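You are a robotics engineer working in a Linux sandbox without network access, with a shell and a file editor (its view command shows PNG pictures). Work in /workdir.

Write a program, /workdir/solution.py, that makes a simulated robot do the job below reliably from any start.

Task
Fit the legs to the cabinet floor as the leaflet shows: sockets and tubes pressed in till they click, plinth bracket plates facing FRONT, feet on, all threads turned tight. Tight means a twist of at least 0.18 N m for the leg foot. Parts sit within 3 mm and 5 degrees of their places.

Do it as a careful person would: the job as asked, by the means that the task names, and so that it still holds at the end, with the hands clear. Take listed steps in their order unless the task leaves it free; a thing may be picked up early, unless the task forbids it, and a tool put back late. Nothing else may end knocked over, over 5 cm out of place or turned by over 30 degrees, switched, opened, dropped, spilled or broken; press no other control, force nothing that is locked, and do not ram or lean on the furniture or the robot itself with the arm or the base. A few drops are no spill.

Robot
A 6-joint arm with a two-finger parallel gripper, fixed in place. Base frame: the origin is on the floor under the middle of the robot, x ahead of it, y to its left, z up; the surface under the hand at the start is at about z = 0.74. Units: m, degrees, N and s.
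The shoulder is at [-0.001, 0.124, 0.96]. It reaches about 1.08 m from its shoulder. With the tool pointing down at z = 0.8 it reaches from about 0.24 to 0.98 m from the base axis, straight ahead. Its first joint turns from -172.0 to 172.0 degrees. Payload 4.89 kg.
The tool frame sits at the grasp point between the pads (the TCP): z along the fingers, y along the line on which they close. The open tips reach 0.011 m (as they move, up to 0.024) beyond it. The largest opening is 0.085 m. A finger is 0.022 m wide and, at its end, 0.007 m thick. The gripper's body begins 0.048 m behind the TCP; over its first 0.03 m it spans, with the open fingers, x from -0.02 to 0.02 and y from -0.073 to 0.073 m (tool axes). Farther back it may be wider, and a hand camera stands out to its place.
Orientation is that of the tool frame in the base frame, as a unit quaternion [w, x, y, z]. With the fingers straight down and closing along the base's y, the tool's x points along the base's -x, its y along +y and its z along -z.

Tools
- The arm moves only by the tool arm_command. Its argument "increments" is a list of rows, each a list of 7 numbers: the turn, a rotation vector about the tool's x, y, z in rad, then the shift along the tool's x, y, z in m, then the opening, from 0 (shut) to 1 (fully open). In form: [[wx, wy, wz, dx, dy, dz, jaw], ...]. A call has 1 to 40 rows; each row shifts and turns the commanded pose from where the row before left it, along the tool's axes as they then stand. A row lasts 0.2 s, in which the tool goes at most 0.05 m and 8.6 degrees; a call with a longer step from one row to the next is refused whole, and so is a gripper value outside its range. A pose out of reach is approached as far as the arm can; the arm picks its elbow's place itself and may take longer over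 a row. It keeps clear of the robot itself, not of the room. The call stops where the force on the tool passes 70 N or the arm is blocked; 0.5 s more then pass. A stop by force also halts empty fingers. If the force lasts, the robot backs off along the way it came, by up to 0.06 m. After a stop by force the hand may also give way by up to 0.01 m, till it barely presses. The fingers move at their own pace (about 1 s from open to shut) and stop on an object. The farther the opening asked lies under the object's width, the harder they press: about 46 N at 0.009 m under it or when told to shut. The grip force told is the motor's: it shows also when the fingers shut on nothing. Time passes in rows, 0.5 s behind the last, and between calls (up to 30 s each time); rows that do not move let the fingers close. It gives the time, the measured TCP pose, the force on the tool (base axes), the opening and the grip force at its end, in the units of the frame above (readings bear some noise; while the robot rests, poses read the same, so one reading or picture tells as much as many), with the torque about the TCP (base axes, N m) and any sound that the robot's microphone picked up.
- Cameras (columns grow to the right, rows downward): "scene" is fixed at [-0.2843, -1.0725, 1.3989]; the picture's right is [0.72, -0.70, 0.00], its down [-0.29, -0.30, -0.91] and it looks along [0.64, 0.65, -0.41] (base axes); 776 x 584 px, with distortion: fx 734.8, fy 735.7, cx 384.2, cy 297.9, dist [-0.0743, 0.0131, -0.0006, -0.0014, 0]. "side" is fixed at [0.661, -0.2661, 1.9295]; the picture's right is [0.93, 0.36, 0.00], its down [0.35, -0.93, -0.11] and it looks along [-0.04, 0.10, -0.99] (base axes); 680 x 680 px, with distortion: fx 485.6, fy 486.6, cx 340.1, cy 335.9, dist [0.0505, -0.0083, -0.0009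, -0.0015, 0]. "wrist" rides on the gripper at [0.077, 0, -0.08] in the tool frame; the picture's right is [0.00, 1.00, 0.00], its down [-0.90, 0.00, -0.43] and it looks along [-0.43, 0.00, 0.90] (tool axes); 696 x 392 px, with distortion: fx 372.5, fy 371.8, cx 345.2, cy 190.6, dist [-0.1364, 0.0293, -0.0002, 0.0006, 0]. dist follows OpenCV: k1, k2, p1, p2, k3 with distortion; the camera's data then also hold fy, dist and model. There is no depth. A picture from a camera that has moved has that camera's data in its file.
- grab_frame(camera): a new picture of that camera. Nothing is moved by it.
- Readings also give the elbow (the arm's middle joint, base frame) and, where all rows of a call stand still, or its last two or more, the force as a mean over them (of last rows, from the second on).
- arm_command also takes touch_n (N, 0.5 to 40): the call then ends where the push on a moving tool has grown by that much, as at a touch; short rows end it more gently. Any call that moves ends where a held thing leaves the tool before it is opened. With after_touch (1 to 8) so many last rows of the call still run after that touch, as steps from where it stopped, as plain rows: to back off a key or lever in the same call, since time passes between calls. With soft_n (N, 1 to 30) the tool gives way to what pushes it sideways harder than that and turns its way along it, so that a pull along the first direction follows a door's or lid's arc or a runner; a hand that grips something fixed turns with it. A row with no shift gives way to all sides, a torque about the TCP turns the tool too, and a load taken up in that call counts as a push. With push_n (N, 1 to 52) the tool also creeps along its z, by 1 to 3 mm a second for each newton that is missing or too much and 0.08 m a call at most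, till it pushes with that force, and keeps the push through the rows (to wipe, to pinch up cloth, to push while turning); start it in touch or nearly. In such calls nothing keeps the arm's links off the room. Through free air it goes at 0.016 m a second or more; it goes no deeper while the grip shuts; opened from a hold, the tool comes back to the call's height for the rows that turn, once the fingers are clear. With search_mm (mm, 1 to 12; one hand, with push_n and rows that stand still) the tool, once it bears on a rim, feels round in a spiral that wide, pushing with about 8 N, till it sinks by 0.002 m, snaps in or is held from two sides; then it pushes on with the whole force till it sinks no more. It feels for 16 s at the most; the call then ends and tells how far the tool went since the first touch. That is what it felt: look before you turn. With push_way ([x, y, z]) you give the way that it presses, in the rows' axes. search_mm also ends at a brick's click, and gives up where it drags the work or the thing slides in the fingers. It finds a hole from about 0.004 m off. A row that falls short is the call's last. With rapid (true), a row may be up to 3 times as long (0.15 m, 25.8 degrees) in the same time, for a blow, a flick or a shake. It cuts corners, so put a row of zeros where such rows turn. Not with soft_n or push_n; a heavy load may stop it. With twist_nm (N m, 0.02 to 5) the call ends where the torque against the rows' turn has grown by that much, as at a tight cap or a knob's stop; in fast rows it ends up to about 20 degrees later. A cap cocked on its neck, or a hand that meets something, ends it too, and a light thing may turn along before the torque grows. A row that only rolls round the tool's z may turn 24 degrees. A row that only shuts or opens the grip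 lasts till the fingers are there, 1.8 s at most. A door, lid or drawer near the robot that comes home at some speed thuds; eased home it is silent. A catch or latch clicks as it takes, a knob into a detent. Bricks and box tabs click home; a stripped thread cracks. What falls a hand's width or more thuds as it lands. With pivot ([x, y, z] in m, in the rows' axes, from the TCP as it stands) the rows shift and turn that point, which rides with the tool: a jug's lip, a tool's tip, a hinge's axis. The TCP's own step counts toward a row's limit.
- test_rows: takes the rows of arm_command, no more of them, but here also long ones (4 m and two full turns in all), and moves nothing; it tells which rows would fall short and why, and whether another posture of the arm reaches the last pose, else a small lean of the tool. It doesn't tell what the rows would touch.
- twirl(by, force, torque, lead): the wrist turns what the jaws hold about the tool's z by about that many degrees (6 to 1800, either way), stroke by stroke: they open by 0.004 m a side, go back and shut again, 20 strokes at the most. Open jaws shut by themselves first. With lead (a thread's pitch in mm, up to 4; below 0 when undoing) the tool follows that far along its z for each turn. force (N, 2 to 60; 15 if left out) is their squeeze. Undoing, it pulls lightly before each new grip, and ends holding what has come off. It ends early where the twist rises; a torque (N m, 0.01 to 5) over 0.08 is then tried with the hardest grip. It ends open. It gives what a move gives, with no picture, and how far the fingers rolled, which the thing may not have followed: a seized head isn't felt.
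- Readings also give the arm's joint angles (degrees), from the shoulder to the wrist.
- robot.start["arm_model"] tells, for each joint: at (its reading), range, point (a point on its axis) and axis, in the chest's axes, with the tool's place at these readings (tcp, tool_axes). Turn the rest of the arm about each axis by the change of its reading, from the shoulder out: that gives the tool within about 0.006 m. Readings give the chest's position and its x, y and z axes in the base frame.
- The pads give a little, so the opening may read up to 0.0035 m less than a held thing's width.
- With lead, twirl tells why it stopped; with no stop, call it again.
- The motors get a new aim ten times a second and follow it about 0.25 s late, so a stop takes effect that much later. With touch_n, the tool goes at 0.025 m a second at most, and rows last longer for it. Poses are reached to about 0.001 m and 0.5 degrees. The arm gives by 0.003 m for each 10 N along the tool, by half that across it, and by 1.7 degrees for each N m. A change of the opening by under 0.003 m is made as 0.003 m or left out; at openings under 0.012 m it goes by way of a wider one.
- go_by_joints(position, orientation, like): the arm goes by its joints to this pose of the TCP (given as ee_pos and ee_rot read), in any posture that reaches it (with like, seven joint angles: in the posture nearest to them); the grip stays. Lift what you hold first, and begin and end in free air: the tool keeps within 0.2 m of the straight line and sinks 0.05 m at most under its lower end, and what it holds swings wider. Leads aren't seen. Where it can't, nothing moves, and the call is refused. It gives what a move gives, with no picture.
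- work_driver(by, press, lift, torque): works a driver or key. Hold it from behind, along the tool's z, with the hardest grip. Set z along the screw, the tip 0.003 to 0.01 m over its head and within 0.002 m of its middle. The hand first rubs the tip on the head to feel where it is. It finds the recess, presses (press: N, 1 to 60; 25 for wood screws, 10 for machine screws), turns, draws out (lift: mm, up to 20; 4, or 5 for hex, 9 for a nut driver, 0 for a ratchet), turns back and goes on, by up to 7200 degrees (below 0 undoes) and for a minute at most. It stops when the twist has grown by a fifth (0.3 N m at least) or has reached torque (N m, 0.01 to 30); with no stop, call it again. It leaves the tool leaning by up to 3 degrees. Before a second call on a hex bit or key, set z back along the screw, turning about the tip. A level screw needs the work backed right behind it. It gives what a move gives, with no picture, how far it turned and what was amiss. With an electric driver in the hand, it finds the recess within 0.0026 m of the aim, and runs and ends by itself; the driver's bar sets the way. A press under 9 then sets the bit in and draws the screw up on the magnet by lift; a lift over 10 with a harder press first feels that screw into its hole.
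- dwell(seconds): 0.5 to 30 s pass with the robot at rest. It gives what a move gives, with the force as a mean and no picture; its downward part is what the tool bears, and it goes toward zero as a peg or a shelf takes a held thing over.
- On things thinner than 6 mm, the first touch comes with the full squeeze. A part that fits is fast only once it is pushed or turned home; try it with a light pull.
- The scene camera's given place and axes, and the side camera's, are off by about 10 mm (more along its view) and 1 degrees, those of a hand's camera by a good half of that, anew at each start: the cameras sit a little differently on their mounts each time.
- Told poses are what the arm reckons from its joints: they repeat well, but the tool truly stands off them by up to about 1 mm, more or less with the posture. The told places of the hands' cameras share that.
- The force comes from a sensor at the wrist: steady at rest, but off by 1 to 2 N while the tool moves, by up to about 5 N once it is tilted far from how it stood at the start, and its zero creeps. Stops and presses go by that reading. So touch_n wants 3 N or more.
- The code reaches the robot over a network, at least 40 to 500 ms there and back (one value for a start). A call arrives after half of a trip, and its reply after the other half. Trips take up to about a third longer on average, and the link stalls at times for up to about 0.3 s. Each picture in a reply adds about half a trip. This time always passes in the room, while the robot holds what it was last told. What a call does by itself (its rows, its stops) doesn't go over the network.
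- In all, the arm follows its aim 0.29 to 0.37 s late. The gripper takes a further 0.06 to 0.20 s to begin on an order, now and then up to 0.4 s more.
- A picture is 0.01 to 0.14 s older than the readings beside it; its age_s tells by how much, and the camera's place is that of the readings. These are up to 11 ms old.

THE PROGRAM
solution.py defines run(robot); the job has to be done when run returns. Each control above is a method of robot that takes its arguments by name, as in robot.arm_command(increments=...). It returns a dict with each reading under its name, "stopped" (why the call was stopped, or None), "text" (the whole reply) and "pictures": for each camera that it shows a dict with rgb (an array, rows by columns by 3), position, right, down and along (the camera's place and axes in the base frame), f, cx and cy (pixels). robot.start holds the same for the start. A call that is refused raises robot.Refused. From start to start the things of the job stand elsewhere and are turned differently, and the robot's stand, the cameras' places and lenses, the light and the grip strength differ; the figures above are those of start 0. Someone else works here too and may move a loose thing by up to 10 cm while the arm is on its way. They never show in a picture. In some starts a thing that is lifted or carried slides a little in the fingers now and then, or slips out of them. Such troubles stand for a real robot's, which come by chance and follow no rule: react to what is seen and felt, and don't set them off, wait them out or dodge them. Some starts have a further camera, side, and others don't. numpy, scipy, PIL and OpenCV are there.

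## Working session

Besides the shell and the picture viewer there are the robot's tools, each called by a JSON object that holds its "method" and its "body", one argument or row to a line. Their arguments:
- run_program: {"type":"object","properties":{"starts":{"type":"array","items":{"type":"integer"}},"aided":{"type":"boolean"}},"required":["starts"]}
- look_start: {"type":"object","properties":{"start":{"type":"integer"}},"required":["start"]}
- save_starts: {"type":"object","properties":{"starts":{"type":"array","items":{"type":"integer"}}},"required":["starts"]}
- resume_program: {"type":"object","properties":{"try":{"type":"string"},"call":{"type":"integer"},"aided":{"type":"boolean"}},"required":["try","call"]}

Start 0 reads:
clock: 0.0
ee_pos: [0.3276, 0.2818, 1.0259]
ee_rot: [0.0, 0.0, 1.0, 0.0]
wrist_force: [0.0, 0.0, 0.0]
moment: [0.0, 0.0, 0.0]
opening: 0.0852
finger_force: 0.1
joint angles: [26.3, -15.5, 0.0, 120.5, 105.0, 90.0, 26.3]
elbow: [-0.0448, -0.044, 1.3692]
chest position: [-0.0001, 0.0001, 0.96]
chest axes: [[1.0, 0.0, 0.0], [0.0, 1.0, 0.0], [0.0, 0.0, 1.0]]
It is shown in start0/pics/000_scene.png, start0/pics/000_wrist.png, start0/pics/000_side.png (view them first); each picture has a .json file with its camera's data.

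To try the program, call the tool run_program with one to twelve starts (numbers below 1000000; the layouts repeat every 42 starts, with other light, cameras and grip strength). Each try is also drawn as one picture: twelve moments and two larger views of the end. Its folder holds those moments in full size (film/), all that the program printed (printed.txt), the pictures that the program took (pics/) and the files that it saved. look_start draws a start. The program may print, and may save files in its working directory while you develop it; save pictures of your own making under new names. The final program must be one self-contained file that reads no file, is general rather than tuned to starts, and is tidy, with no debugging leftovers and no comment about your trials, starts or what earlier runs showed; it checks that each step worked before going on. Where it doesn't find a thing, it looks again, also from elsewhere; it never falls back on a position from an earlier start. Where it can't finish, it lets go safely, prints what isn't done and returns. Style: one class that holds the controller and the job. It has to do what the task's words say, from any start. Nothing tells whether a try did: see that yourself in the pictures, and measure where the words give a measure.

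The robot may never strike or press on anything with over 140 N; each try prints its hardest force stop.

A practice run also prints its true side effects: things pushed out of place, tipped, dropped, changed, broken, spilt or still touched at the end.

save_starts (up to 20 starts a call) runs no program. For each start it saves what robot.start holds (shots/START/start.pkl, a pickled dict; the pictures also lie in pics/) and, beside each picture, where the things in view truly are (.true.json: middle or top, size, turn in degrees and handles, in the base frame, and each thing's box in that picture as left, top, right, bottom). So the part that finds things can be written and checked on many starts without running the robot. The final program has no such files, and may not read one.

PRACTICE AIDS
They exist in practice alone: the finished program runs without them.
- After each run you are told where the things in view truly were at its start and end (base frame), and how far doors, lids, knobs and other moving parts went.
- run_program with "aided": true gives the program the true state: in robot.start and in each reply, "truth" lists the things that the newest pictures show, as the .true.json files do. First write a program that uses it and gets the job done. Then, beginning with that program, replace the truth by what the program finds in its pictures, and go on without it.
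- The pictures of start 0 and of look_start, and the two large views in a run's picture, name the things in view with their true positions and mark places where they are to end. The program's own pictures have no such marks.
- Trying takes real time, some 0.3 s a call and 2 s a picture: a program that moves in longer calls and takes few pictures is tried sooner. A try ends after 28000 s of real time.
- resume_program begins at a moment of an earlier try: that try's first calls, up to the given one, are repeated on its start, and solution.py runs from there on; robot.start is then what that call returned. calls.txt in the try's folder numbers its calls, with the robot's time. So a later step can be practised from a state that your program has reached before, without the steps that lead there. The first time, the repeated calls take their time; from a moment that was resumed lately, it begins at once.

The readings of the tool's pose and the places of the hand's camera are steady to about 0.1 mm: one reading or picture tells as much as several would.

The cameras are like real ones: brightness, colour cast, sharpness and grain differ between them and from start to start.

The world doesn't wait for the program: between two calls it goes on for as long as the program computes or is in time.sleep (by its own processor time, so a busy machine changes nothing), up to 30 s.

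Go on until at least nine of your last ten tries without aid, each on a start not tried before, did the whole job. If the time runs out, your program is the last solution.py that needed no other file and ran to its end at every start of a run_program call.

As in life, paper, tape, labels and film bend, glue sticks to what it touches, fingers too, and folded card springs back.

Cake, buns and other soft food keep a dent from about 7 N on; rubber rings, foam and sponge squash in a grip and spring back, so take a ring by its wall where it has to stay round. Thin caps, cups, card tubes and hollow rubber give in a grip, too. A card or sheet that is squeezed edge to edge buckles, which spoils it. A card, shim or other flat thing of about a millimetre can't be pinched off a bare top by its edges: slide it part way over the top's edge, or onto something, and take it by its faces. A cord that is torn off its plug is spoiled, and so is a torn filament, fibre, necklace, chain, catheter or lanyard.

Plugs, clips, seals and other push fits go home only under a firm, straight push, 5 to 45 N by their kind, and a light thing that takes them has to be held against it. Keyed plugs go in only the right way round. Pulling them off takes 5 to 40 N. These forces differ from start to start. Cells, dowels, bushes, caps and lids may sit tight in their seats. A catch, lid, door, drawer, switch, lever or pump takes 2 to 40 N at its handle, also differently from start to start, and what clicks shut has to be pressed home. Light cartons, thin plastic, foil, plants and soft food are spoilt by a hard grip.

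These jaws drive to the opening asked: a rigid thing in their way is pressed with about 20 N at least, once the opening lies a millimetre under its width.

```bash
cd /workdir && ls -laR . | head -50 && cat start0/pics/*.json
```

```text
.:
total 16
drwxr-xr-x  4 agent agent 4096 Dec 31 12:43 .
drwxr-xr-x 22 root  root  4096 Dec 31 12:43 ..
drwxr-xr-x  2 agent agent 4096 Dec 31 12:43 pics
drwxr-xr-x  3 agent agent 4096 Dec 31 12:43 start0

./pics:
total 8
drwxr-xr-x 2 agent agent 4096 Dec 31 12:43 .
drwxr-xr-x 4 agent agent 4096 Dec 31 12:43 ..

./start0:
total 12
drwxr-xr-x 3 agent agent 4096 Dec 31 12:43 .
drwxr-xr-x 4 agent agent 4096 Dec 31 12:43 ..
drwxr-xr-x 2 agent agent 4096 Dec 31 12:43 pics

./start0/pics:
total 1452
drwxr-xr-x 2 agent agent   4096 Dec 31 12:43 .
drwxr-xr-x 3 agent agent   4096 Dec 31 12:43 ..
-rw-r--r-- 1 agent agent    279 Jan  1  1970 000_scene.json
-rw-r--r-- 1 agent agent 509460 Jan  1  1970 000_scene.png
-rw-r--r-- 1 agent agent    274 Jan  1  1970 000_side.json
-rw-r--r-- 1 agent agent 654329 Jan  1  1970 000_side.png
-rw-r--r-- 1 agent agent    276 Jan  1  1970 000_wrist.json
-rw-r--r-- 1 agent agent 298359 Jan  1  1970 000_wrist.png
{"position": [-0.2843, -1.0725, 1.3989], "right": [0.7161, -0.698, 0.0], "down": [-0.2893, -0.2968, -0.9101], "along": [0.6353, 0.6516, -0.4145], "f": 734.8, "cx": 384.2, "cy": 297.9, "fy": 735.7, "dist": [-0.0743, 0.0131, -0.0006, -0.0014, 0], "model": "radial", "age_s": 0.018}{"position": [0.661, -0.2661, 1.9295], "right": [0.9342, 0.3567, 0.0], "down": [0.3545, -0.9283, -0.1122], "along": [-0.04, 0.1048, -0.9937], "f": 485.6, "cx": 340.1, "cy": 335.9, "fy": 486.6, "dist": [0.0505, -0.0083, -0.0009, -0.0015, 0], "model": "radial", "age_s": 0.02}{"position": [0.2505, 0.2821, 1.1062], "right": [0.0014, 1.0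, -0.0006], "down": [0.9029, -0.0009, 0.4299], "along": [0.4299, -0.0011, -0.9029], "f": 372.5, "cx": 345.2, "cy": 190.6, "fy": 371.8, "dist": [-0.1364, 0.0293, -0.0002, 0.0006, 0], "model": "radial", "age_s": 0.025}
```

View /workdir/start0/pics/000_scene.png

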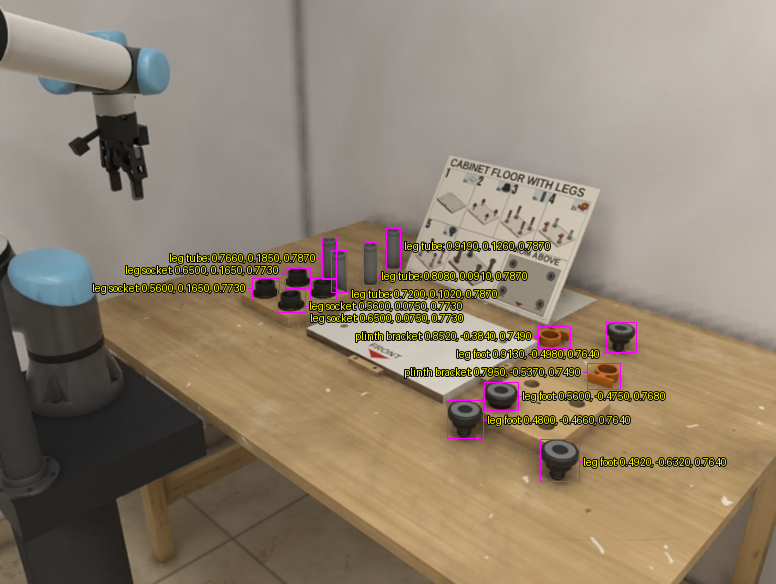

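View /workdir/start0/pics/000_wrist.png

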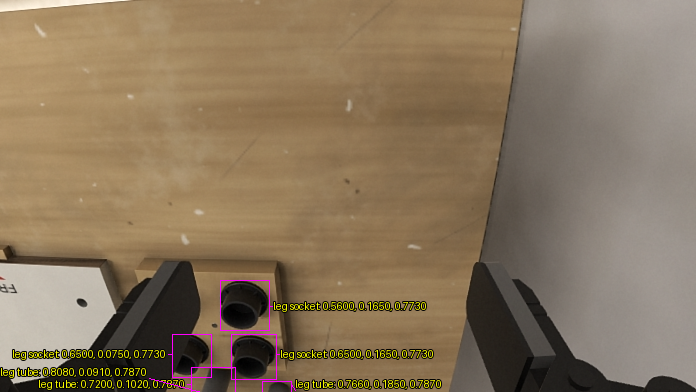

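View /workdir/start0/pics/000_side.png

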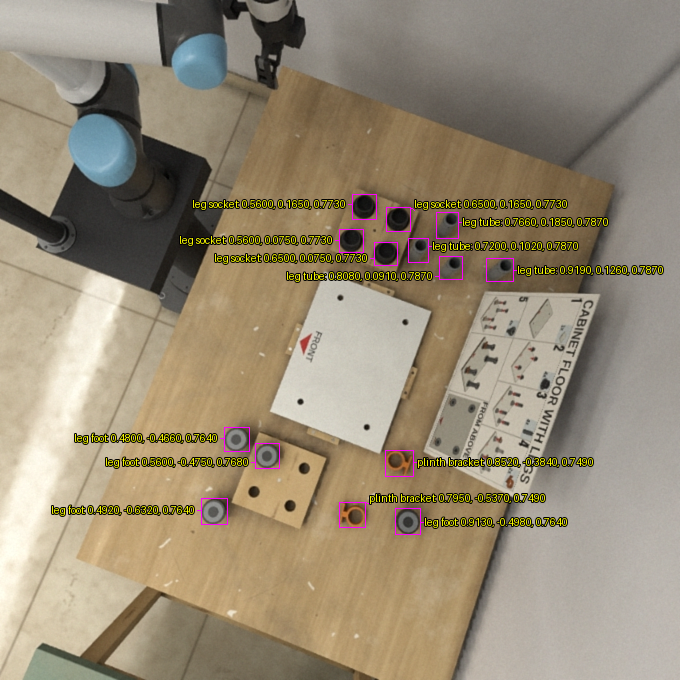

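{"method": "save_starts", "body": {
  "starts": [0,1,2,3,4,5,6,7,8,9,10,11,12,13,14,15,16,17,18,19]
}}

```text
shots/0: start.pkl, pics/000_scene.true.json, pics/000_wrist.true.json, pics/000_side.true.json
shots/1: start.pkl, pics/000_scene.true.json, pics/000_wrist.true.json, pics/000_side.true.json
shots/2: start.pkl, pics/000_scene.true.json, pics/000_wrist.true.json, pics/000_side.true.json
shots/3: start.pkl, pics/000_scene.true.json, pics/000_wrist.true.json, pics/000_side.true.json
shots/4: start.pkl, pics/000_scene.true.json, pics/000_wrist.true.json, pics/000_side.true.json
shots/5: start.pkl, pics/000_scene.true.json, pics/000_wrist.true.json, pics/000_side.true.json
shots/6: start.pkl, pics/000_scene.true.json, pics/000_wrist.true.json, pics/000_side.true.json
shots/7: start.pkl, pics/000_scene.true.json, pics/000_wrist.true.json, pics/000_side.true.json
shots/8: start.pkl, pics/000_scene.true.json, pics/000_wrist.true.json, pics/000_side.true.json
shots/9: start.pkl, pics/000_scene.true.json, pics/000_wrist.true.json, pics/000_side.true.json
shots/10: start.pkl, pics/000_scene.true.json, pics/000_wrist.true.json, pics/000_side.true.json
shots/11: start.pkl, pics/000_scene.true.json, pics/000_wrist.true.json, pics/000_side.true.json
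shots/12: start.pkl, pics/000_scene.true.json, pics/000_wrist.true.json, pics/000_side.true.json
shots/13: start.pkl, pics/000_scene.true.json, pics/000_wrist.true.json, pics/000_side.true.json
shots/14: start.pkl, pics/000_scene.true.json, pics/000_wrist.true.json, pics/000_side.true.json
shots/15: start.pkl, pics/000_scene.true.json, pics/000_wrist.true.json, pics/000_side.true.json
shots/16: start.pkl, pics/000_scene.true.json, pics/000_wrist.true.json, pics/000_side.true.json
shots/17: start.pkl, pics/000_scene.true.json, pics/000_wrist.true.json, pics/000_side.true.json
shots/18: start.pkl, pics/000_scene.true.json, pics/000_wrist.true.json, pics/000_side.true.json
shots/19: start.pkl, pics/000_scene.true.json, pics/000_wrist.true.json, pics/000_side.true.json
```

```bash
cd /workdir && ls -R shots | head -40; nproc; free -g; python3 -c "import cv2, numpy, scipy; print(cv2.__version__, numpy.__version__, scipy.__version__)"; pip list 2>/dev/null
```

```text
shots:
0
1
10
11
12
13
14
15
16
17
18
19
2
3
4
5
6
7
8
9

shots/0:
pics
start.pkl

shots/0/pics:
000_scene.json
000_scene.png
000_scene.true.json
000_side.json
000_side.png
000_side.true.json
000_wrist.json
000_wrist.png
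000_wrist.true.json

shots/1:
pics
start.pkl
2
               total        used        free      shared  buff/cache   available
Mem:               3           0           3           0           0           3
Swap:              0           0           0
4.12.0 2.3.5 1.16.1
```

```bash
cd /workdir && cat shots/0/pics/000_side.true.json; echo; python3 -c "
import pickle
d=pickle.load(open('shots/0/start.pkl','rb'))
for k,v in d.items():
    if k=='pictures':
        for c,p in v.items(): print(c,{a:(b if a!='rgb' else b.shape) for a,b in p.items()})
    else: print(k,repr(v))
"; python3 --version; python3 -c "import matplotlib; print(matplotlib.__version__)"; python3 -c "import torch"; python3 -c "import sklearn"; python3 -c "import numba"; which gcc g++ cc
```

```text
{"time_s": 0.0, "things": [{"name": "plinth bracket", "centre": [0.852, -0.384, 0.749], "size": [0.048, 0.055, 0.018], "yaw": 88.0, "tilt": 0, "foot_top_z": [0.74, 0.758], "box": [385, 450, 413, 476]}, {"name": "plinth bracket", "centre": [0.795, -0.537, 0.749], "size": [0.048, 0.055, 0.018], "yaw": -81.0, "tilt": 0, "foot_top_z": [0.74, 0.758], "box": [339, 502, 365, 527]}, {"name": "leg socket", "centre": [0.56, 0.165, 0.773], "size": [0.058, 0.058, 0.039], "yaw": -90.0, "tilt": 0, "foot_top_z": [0.754, 0.793], "box": [352, 194, 376, 219]}, {"name": "leg tube", "centre": [0.72, 0.102, 0.787], "size": [0.034, 0.034, 0.095], "yaw": -96.0, "tilt": 0, "foot_top_z": [0.74, 0.835], "box": [408, 238, 428, 262]}, {"name": "leg foot", "centre": [0.56, -0.475, 0.768], "size": [0.054, 0.051, 0.048], "yaw": -90.0, "tilt": 0, "foot_top_z": [0.744, 0.792], "box": [255, 443, 279, 468]}, {"name": "leg socket", "centre": [0.65, 0.165, 0.773], "size": [0.058, 0.058, 0.039], "yaw": -90.0, "tilt": 0, "foot_top_z": [0.754, 0.793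], "box": [386, 207, 410, 231]}, {"name": "leg tube", "centre": [0.766, 0.185, 0.787], "size": [0.034, 0.034, 0.095], "yaw": -90.0, "tilt": 0, "foot_top_z": [0.74, 0.835], "box": [436, 212, 458, 238]}, {"name": "leg foot", "centre": [0.48, -0.466, 0.764], "size": [0.054, 0.051, 0.048], "yaw": -57.0, "tilt": 0, "foot_top_z": [0.74, 0.788], "box": [224, 427, 249, 451]}, {"name": "leg socket", "centre": [0.56, 0.075, 0.773], "size": [0.058, 0.058, 0.039], "yaw": -90.0, "tilt": 0, "foot_top_z": [0.754, 0.793], "box": [339, 229, 363, 252]}, {"name": "leg tube", "centre": [0.808, 0.091, 0.787], "size": [0.034, 0.034, 0.095], "yaw": -100.0, "tilt": 0, "foot_top_z": [0.74, 0.835], "box": [439, 256, 462, 279]}, {"name": "leg foot", "centre": [0.492, -0.632, 0.764], "size": [0.054, 0.051, 0.048], "yaw": 108.0, "tilt": 0, "foot_top_z": [0.74, 0.788], "box": [201, 498, 227, 524]}, {"name": "leg socket", "centre": [0.65, 0.075, 0.773], "size": [0.058, 0.058, 0.039], "yaw": -90.0, "tilt": 0, "foot_top_z": [0.754, 0.793], "box": [374, 242, 397, 265]}, {"name": "leg tube", "centre": [0.919, 0.126, 0.787], "size": [0.034, 0.034, 0.095], "yaw": -120.0, "tilt": 0, "foot_top_z": [0.74, 0.835], "box": [486, 258, 513, 281]}, {"name": "leg foot", "centre": [0.913, -0.498, 0.764], "size": [0.054, 0.051, 0.048], "yaw": -179.0, "tilt": 0, "foot_top_z": [0.74, 0.788], "box": [395, 508, 420, 534]}]}
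stopped None
text 'clock: 0.0\nee_pos: [0.3276, 0.2818, 1.0259]\nee_rot: [0.0, 0.0, 1.0, 0.0]\nwrist_force: [0.0, 0.0, 0.0]\nmoment: [0.0, 0.0, 0.0]\nopening: 0.0852\nfinger_force: 0.1\njoint angles: [26.3, -15.5, 0.0, 120.5, 105.0, 90.0, 26.3]\nelbow: [-0.0448, -0.044, 1.3692]\nchest position: [-0.0001, 0.0001, 0.96]\nchest axes: [[1.0, 0.0, 0.0], [0.0, 1.0, 0.0], [0.0, 0.0, 1.0]]'
clock 0.0
ee_pos [0.3276, 0.2818, 1.0259]
ee_rot [0.0, 0.0, 1.0, 0.0]
wrist_force [0.0, 0.0, 0.0]
moment [0.0, 0.0, 0.0]
opening 0.0852
finger_force 0.1
joint angles [26.3, -15.5, 0.0, 120.5, 105.0, 90.0, 26.3]
elbow [-0.0448, -0.044, 1.3692]
chest position [-0.0001, 0.0001, 0.96]
chest axes [[1.0, 0.0, 0.0], [0.0, 1.0, 0.0], [0.0, 0.0, 1.0]]
scene {'position': array([-0.2843, -1.0725,  1.3989]), 'right': array([ 0.7161, -0.698 ,  0.    ]), 'down': array([-0.2893, -0.2968, -0.9101]), 'along': array([ 0.6353,  0.6516, -0.4145]), 'f': 734.8, 'cx': 384.2, 'cy': 297.9, 'fy': 735.7, 'dist': array([-0.0743,  0.0131, -0.0006, -0.0014,  0.    ]), 'model': 'radial', 'age_s': 0.018, 'rgb': (584, 776, 3)}
wrist {'position': array([0.2505, 0.2821, 1.1062]), 'right': array([ 1.4e-03,  1.0e+00, -6.0e-04]), 'down': array([ 9.029e-01, -9.000e-04,  4.299e-01]), 'along': array([ 0.4299, -0.0011, -0.9029]), 'f': 372.5, 'cx': 345.2, 'cy': 190.6, 'fy': 371.8, 'dist': array([-0.1364,  0.0293, -0.0002,  0.0006,  0.    ]), 'model': 'radial', 'age_s': 0.025, 'rgb': (392, 696, 3)}
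side {'position': array([ 0.661 , -0.2661,  1.9295]), 'right': array([0.9342, 0.3567, 0.    ]), 'down': array([ 0.3545, -0.9283, -0.1122]), 'along': array([-0.04  ,  0.1048, -0.9937]), 'f': 485.6, 'cx': 340.1, 'cy': 335.9, 'fy': 486.6, 'dist': array([ 0.0505, -0.0083, -0.0009, -0.0015,  0.    ]), 'model': 'radial', 'age_s': 0.02, 'rgb': (680, 680, 3)}
arm_model {'at': [26.29, -15.53, 0.0, 120.51, 104.96, 89.96, 26.31], 'range': [[-170.0, 170.0], [-95.0, 112.0], [0.0, 0.0], [2.0, 164.0], [-66.0, 273.0], [-170.0, 170.0], [-175.0, 175.0]], 'point': [[0.06, 0.0, 0.0], [-0.0011, 0.1237, 0.0], [-0.0011, 0.1237, 0.0], [-0.0451, -0.0441, 0.4095], [0.2944, 0.1236, 0.3082], [0.2381, 0.2375, 0.3082], [0.3277, 0.2818, 0.2081]], 'axis': [[0.0, 0.0, 1.0], [-0.443, 0.8965, 0.0], [0.0, 0.0, 0.0], [-0.443, 0.8965, 0.0], [0.443, -0.8965, 0.0], [-0.8965, -0.443, 0.0004], [-0.0006, 0.0004, -1.0]], 'slides': [False, False, False, False, False, False, False], 'tcp': [0.3276, 0.2819, 0.0661], 'tool_axes': [[-1.0, 0.0003, 0.0006], [0.0003, 1.0, 0.0004], [-0.0006, 0.0004, -1.0]]}
Python 3.13.15Traceback (most recent call last):
  File "<string>", line 1, in <module>
    import matplotlib; print(matplotlib.__version__)
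    ^^^^^^^^^^^^^^^^^
ModuleNotFoundError: No module named 'matplotlib'
Traceback (most recent call last):
  File "<string>", line 1, in <module>
    import torch
ModuleNotFoundError: No module named 'torch'
Traceback (most recent call last):
  File "<string>", line 1, in <module>
    import sklearn
ModuleNotFoundError: No module named 'sklearn'
Traceback (most recent call last):
  File "<string>", line 1, in <module>
    import numba
ModuleNotFoundError: No module named 'numba'
which: no gcc in (/usr/local/sbin:/usr/local/bin:/usr/sbin:/usr/bin:/sbin:/bin)
which: no g++ in (/usr/local/sbin:/usr/local/bin:/usr/sbin:/usr/bin:/sbin:/bin)
which: no cc in (/usr/local/sbin:/usr/local/bin:/usr/sbin:/usr/bin:/sbin:/bin)
```

{"method": "save_starts", "body": {
  "starts": [20,21,22,23,24,25,26,27,28,29]
}}

```text
shots/20: start.pkl, pics/000_scene.true.json, pics/000_wrist.true.json, pics/000_side.true.json
shots/21: start.pkl, pics/000_scene.true.json, pics/000_wrist.true.json, pics/000_side.true.json
shots/22: start.pkl, pics/000_scene.true.json, pics/000_wrist.true.json, pics/000_side.true.json
shots/23: start.pkl, pics/000_scene.true.json, pics/000_wrist.true.json, pics/000_side.true.json
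shots/24: start.pkl, pics/000_scene.true.json, pics/000_wrist.true.json, pics/000_side.true.json
shots/25: start.pkl, pics/000_scene.true.json, pics/000_wrist.true.json, pics/000_side.true.json
shots/26: start.pkl, pics/000_scene.true.json, pics/000_wrist.true.json, pics/000_side.true.json
shots/27: start.pkl, pics/000_scene.true.json, pics/000_wrist.true.json, pics/000_side.true.json
shots/28: start.pkl, pics/000_scene.true.json, pics/000_wrist.true.json, pics/000_side.true.json
shots/29: start.pkl, pics/000_scene.true.json, pics/000_wrist.true.json, pics/000_side.true.json
```

```bash
cd /workdir && mkdir -p tmp && python3 -c "
import pickle,cv2,numpy as np,json
for s in range(30):
    d=pickle.load(open(f'shots/{s}/start.pkl','rb'))
    print(s,d['ee_pos'],d['ee_rot'],d['chest position'],d['joint angles'],[(c,p['rgb'].shape[:2],np.round(p['position'],2).tolist(),p['f']) for c,p in d['pictures'].items()])
for name in ['scene','side']:
  for k in range(0,30,6):
    ims=[]
    for s in range(k,k+6):
        d=pickle.load(open(f'shots/{s}/start.pkl','rb'))
        im=cv2.resize(d['pictures'][name]['rgb'][:,:,::-1],(640,480) if name=='scene' else (600,600))
        cv2.putText(im,str(s),(10,30),0,1,(0,0,255),2)
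        ims.append(im)
    cv2.imwrite(f'tmp/{name}_{k}.png',np.vstack([np.hstack(ims[:3]),np.hstack(ims[3:])]))
"
```

```text
0 [0.3276, 0.2818, 1.0259] [0.0, 0.0, 1.0, 0.0] [-0.0001, 0.0001, 0.96] [26.3, -15.5, 0.0, 120.5, 105.0, 90.0, 26.3] [('scene', (584, 776), [-0.28, -1.07, 1.4], 734.8), ('wrist', (392, 696), [0.25, 0.28, 1.11], 372.5), ('side', (680, 680), [0.66, -0.27, 1.93], 485.6)]
1 [0.3643, 0.3043, 1.0709] [0.0, -0.001, 1.0, -0.002] [0.0001, -0.0001, 0.9599] [27.0, -10.5, 0.0, 110.0, 99.5, 90.2, 26.9] [('scene', (584, 776), [0.08, -0.83, 1.26], 653.2), ('wrist', (392, 696), [0.29, 0.3, 1.15], 372.5), ('side', (680, 680), [0.3, 0.03, 1.81], 570.5)]
2 [0.448, -0.3301, 1.083] [0.0, 0.0, 1.0, 0.0] [-0.0, -0.0001, 0.9602] [-55.7, 0.5, 0.0, 98.2, 98.8, 90.0, -55.7] [('scene', (584, 776), [0.25, 0.54, 1.13], 673.3), ('wrist', (392, 696), [0.37, -0.33, 1.16], 372.5), ('side', (680, 680), [0.77, -0.39, 1.82], 582.6)]
3 [0.0297, 0.5709, 1.0241] [0.0, 0.0, 1.0, 0.0] [-0.0, -0.0, 0.9601] [79.5, 10.8, 0.0, 95.7, 106.5, 90.0, 79.5] [('scene', (584, 776), [0.9, -0.8, 1.41], 734.8), ('wrist', (392, 696), [-0.05, 0.57, 1.1], 372.5), ('side', (680, 680), [0.56, -0.01, 1.83], 549.0)]
4 [0.2046, 0.559, 0.9908] [0.0, 0.0, 1.0, 0.0] [0.0, -0.0001, 0.9599] [62.1, 13.0, 0.0, 98.1, 111.2, 90.0, 62.0] [('scene', (584, 776), [0.93, -0.75, 1.42], 734.8), ('wrist', (392, 696), [0.13, 0.56, 1.07], 372.5), ('side', (680, 680), [0.73, 0.42, 1.84], 594.0)]
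5 [0.3822, 0.4825, 1.0496] [0.0, 0.0, 1.0, 0.0] [-0.0001, 0.0002, 0.9598] [42.9, 11.1, 0.0, 91.5, 102.6, 90.0, 42.9] [('scene', (584, 776), [0.58, -0.51, 1.05], 650.2), ('wrist', (392, 696), [0.31, 0.48, 1.13], 372.5), ('side', (680, 680), [0.26, 0.41, 1.78], 587.7)]
6 [0.0001, 0.5318, 1.0105] [0.0, 0.0, 1.0, 0.0] [-0.0001, 0.0, 0.96] [81.9, 6.5, 0.0, 102.8, 109.3, 90.0, 81.9] [('scene', (584, 776), [1.18, -0.3, 1.15], 734.8), ('wrist', (392, 696), [-0.08, 0.53, 1.09], 372.5), ('side', (680, 680), [0.15, 0.4, 1.84], 622.5)]
7 [0.5239, 0.1982, 1.0879] [0.0, 0.0, 1.0, 0.0] [0.0002, 0.0001, 0.96] [7.7, -0.2, 0.0, 98.3, 98.1, 90.0, 7.7] [('scene', (584, 776), [-0.25, 0.35, 1.18], 715.1), ('wrist', (392, 696), [0.45, 0.2, 1.17], 372.5), ('side', (680, 680), [0.35, -0.11, 2.1], 805.8)]
8 [0.5867, -0.2483, 1.0702] [0.0, -0.001, 1.0, -0.001] [0.0001, 0.0001, 0.96] [-38.6, 10.8, 0.0, 88.7, 99.6, 90.0, -38.6] [('scene', (584, 776), [0.08, -0.76, 1.17], 684.0), ('wrist', (392, 696), [0.51, -0.25, 1.15], 372.5), ('side', (680, 680), [0.47, 0.09, 1.78], 636.0)]
9 [0.562, 0.0593, 1.064] [0.0, -0.001, 1.0, 0.0] [0.0002, -0.0001, 0.9599] [-8.6, 0.5, 0.0, 101.2, 101.6, 90.0, -8.7] [('scene', (584, 776), [0.86, -0.49, 1.26], 585.2), ('wrist', (392, 696), [0.48, 0.06, 1.14], 372.5), ('side', (680, 680), [0.67, 0.36, 1.86], 554.6)]
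10 [-0.0788, 0.5032, 1.0162] [0.001, 0.0, 1.0, 0.001] [-0.0001, 0.0, 0.9599] [90.6, 4.4, 0.0, 104.3, 108.8, 90.1, 90.5] [('scene', (584, 776), [0.56, -0.51, 1.12], 583.5), ('wrist', (392, 696), [-0.16, 0.5, 1.1], 372.5), ('side', (680, 680), [0.14, 0.49, 1.86], 647.6)]
11 [0.3724, 0.2246, 1.038] [0.0, 0.0, 1.0, 0.0] [0.0001, -0.0001, 0.9601] [15.3, -16.6, 0.0, 119.5, 102.9, 90.0, 15.3] [('scene', (584, 776), [0.76, -0.47, 1.26], 639.0), ('wrist', (392, 696), [0.3, 0.22, 1.12], 372.5), ('side', (680, 680), [0.24, 0.33, 1.78], 601.5)]
12 [0.5485, 0.1146, 0.9871] [-0.001, 0.0, 1.0, 0.0] [0.0, 0.0001, 0.9599] [-2.3, 3.2, 0.0, 110.1, 113.2, 90.0, -2.2] [('scene', (584, 776), [0.77, -0.5, 1.05], 721.2), ('wrist', (392, 696), [0.47, 0.11, 1.07], 372.5), ('side', (680, 680), [0.52, 0.59, 1.82], 616.1)]
13 [0.5415, 0.3533, 1.0357] [0.0, -0.001, 1.0, 0.0] [0.0001, -0.0, 0.9599] [23.2, 13.8, 0.0, 90.2, 104.0, 89.9, 23.2] [('scene', (584, 776), [0.06, -0.69, 1.31], 651.1), ('wrist', (392, 696), [0.46, 0.35, 1.12], 372.5), ('side', (680, 680), [0.37, -0.16, 1.83], 629.2)]
14 [0.4666, -0.1213, 1.0365] [0.0, -0.001, 1.0, 0.0] [0.0001, -0.0, 0.96] [-35.0, -10.3, 0.0, 115.1, 104.7, 90.0, -35.0] [('scene', (584, 776), [0.11, 0.5, 1.08], 706.4), ('wrist', (392, 696), [0.39, -0.12, 1.12], 372.5), ('side', (680, 680), [0.41, -0.03, 1.8], 599.4)]
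15 [0.4093, -0.2395, 0.9997] [0.0, 0.0, 1.0, 0.001] [-0.0, 0.0, 0.9601] [-52.9, -8.8, 0.0, 119.4, 110.6, 90.0, -52.9] [('scene', (584, 776), [0.32, 0.59, 1.15], 685.6), ('wrist', (392, 696), [0.33, -0.24, 1.08], 372.5), ('side', (680, 680), [0.85, -0.17, 1.82], 561.5)]
16 [0.2621, 0.3815, 0.9807] [0.0, -0.001, 1.0, 0.0] [-0.0001, 0.0002, 0.96] [44.0, -6.4, 0.0, 120.5, 114.0, 90.0, 43.9] [('scene', (584, 776), [0.8, -0.31, 1.16], 649.2), ('wrist', (392, 696), [0.18, 0.38, 1.06], 372.5), ('side', (680, 680), [0.25, 0.46, 1.81], 584.0)]
17 [-0.0069, 0.5745, 1.0574] [0.0, 0.0, 1.0, 0.0] [0.0, 0.0002, 0.9599] [83.3, 10.6, 0.0, 90.9, 101.6, 90.0, 83.2] [('scene', (584, 776), [0.75, -0.47, 1.28], 654.6), ('wrist', (392, 696), [-0.08, 0.57, 1.14], 372.5), ('side', (680, 680), [0.63, 0.09, 1.86], 619.2)]
18 [0.5602, -0.012, 1.0369] [0.0, 0.0, 1.0, 0.0] [0.0, -0.0, 0.96] [-16.9, 0.7, 0.0, 105.1, 105.7, 90.0, -16.9] [('scene', (584, 776), [0.4, -0.94, 1.13], 643.9), ('wrist', (392, 696), [0.48, -0.01, 1.12], 372.5), ('side', (680, 680), [0.29, -0.11, 2.16], 776.8)]
19 [0.5928, 0.1504, 1.0749] [0.0, 0.0, 1.0, 0.0] [0.0, 0.0001, 0.96] [1.8, 6.8, 0.0, 92.7, 99.6, 90.0, 1.7] [('scene', (584, 776), [0.96, -0.29, 1.15], 684.1), ('wrist', (392, 696), [0.52, 0.15, 1.15], 372.5), ('side', (680, 680), [0.34, 0.26, 1.81], 594.7)]
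20 [0.3783, 0.2509, 1.0435] [0.0, 0.0, 1.0, 0.0] [-0.0001, -0.0, 0.9599] [18.9, -13.5, 0.0, 116.5, 102.9, 90.0, 18.9] [('scene', (584, 776), [0.87, -0.34, 1.19], 625.1), ('wrist', (392, 696), [0.3, 0.25, 1.12], 372.5), ('side', (680, 680), [0.36, 0.15, 1.78], 550.9)]
21 [0.3798, 0.2682, 1.0326] [0.0, 0.0, 1.0, 0.002] [0.0001, 0.0001, 0.9601] [21.2, -11.4, 0.0, 116.5, 105.2, 89.9, 21.1] [('scene', (584, 776), [0.9, -0.58, 1.31], 734.8), ('wrist', (392, 696), [0.3, 0.27, 1.11], 372.5), ('side', (680, 680), [0.21, 0.37, 1.82], 539.5)]
22 [0.5833, 0.2735, 1.0292] [0.0, 0.0, 1.0, -0.001] [0.0, -0.0001, 0.96] [14.5, 13.2, 0.0, 91.9, 105.1, 90.1, 14.5] [('scene', (584, 776), [-0.34, 0.47, 1.17], 598.0), ('wrist', (392, 696), [0.51, 0.27, 1.11], 372.5), ('side', (680, 680), [0.39, 0.02, 2.11], 777.9)]
23 [0.1516, 0.5591, 1.0087] [0.0, 0.0, 1.0, 0.0] [-0.0001, 0.0001, 0.9601] [67.0, 10.8, 0.0, 98.1, 108.9, 90.0, 67.0] [('scene', (584, 776), [0.9, -0.54, 1.19], 665.3), ('wrist', (392, 696), [0.07, 0.56, 1.09], 372.5), ('side', (680, 680), [0.33, 0.18, 1.82], 586.0)]
24 [0.4735, -0.2274, 1.005] [0.0, 0.0, 1.0, 0.0] [-0.0, 0.0001, 0.96] [-45.3, -2.0, 0.0, 112.5, 110.6, 90.0, -45.3] [('scene', (584, 776), [0.26, 0.65, 1.12], 647.2), ('wrist', (392, 696), [0.4, -0.23, 1.08], 372.5), ('side', (680, 680), [0.5, -0.21, 1.84], 562.2)]
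25 [0.3737, 0.2566, 0.9855] [-0.002, 0.0, 1.0, 0.0] [0.0, -0.0001, 0.9598] [19.9, -10.7, 0.0, 123.2, 112.3, 89.9, 19.9] [('scene', (584, 776), [-0.26, 0.67, 1.24], 650.0), ('wrist', (392, 696), [0.3, 0.26, 1.07], 372.5), ('side', (680, 680), [0.42, 0.23, 1.81], 600.1)]
26 [0.1748, 0.5842, 1.0289] [0.0, 0.0, 1.0, 0.0] [0.0001, 0.0002, 0.96] [65.9, 13.8, 0.0, 91.2, 105.1, 90.0, 65.9] [('scene', (584, 776), [0.72, -0.45, 1.21], 695.2), ('wrist', (392, 696), [0.1, 0.58, 1.11], 372.5), ('side', (680, 680), [0.62, 0.34, 1.86], 587.2)]
27 [0.1637, 0.4932, 1.0086] [0.0, 0.0, 1.0, -0.001] [-0.0001, 0.0, 0.9599] [62.7, 2.4, 0.0, 107.6, 109.9, 90.0, 62.8] [('scene', (584, 776), [0.82, -0.34, 1.17], 666.0), ('wrist', (392, 696), [0.09, 0.49, 1.09], 372.5), ('side', (680, 680), [0.43, 0.14, 1.81], 648.1)]
28 [0.1446, 0.5416, 1.0036] [0.0, -0.001, 1.0, 0.0] [-0.0001, -0.0001, 0.9602] [67.0, 8.6, 0.0, 101.5, 110.0, 90.0, 66.9] [('scene', (584, 776), [0.52, -0.38, 1.2], 652.3), ('wrist', (392, 696), [0.07, 0.54, 1.08], 372.5), ('side', (680, 680), [0.19, 0.49, 1.81], 563.2)]
29 [0.4366, 0.3782, 1.0565] [-0.001, 0.0, 1.0, 0.0] [0.0002, -0.0, 0.9599] [30.6, 4.6, 0.0, 97.9, 102.5, 90.0, 30.6] [('scene', (584, 776), [0.96, -0.57, 1.26], 610.7), ('wrist', (392, 696), [0.36, 0.38, 1.14], 372.5), ('side', (680, 680), [0.66, -0.1, 1.77], 610.6)]
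```

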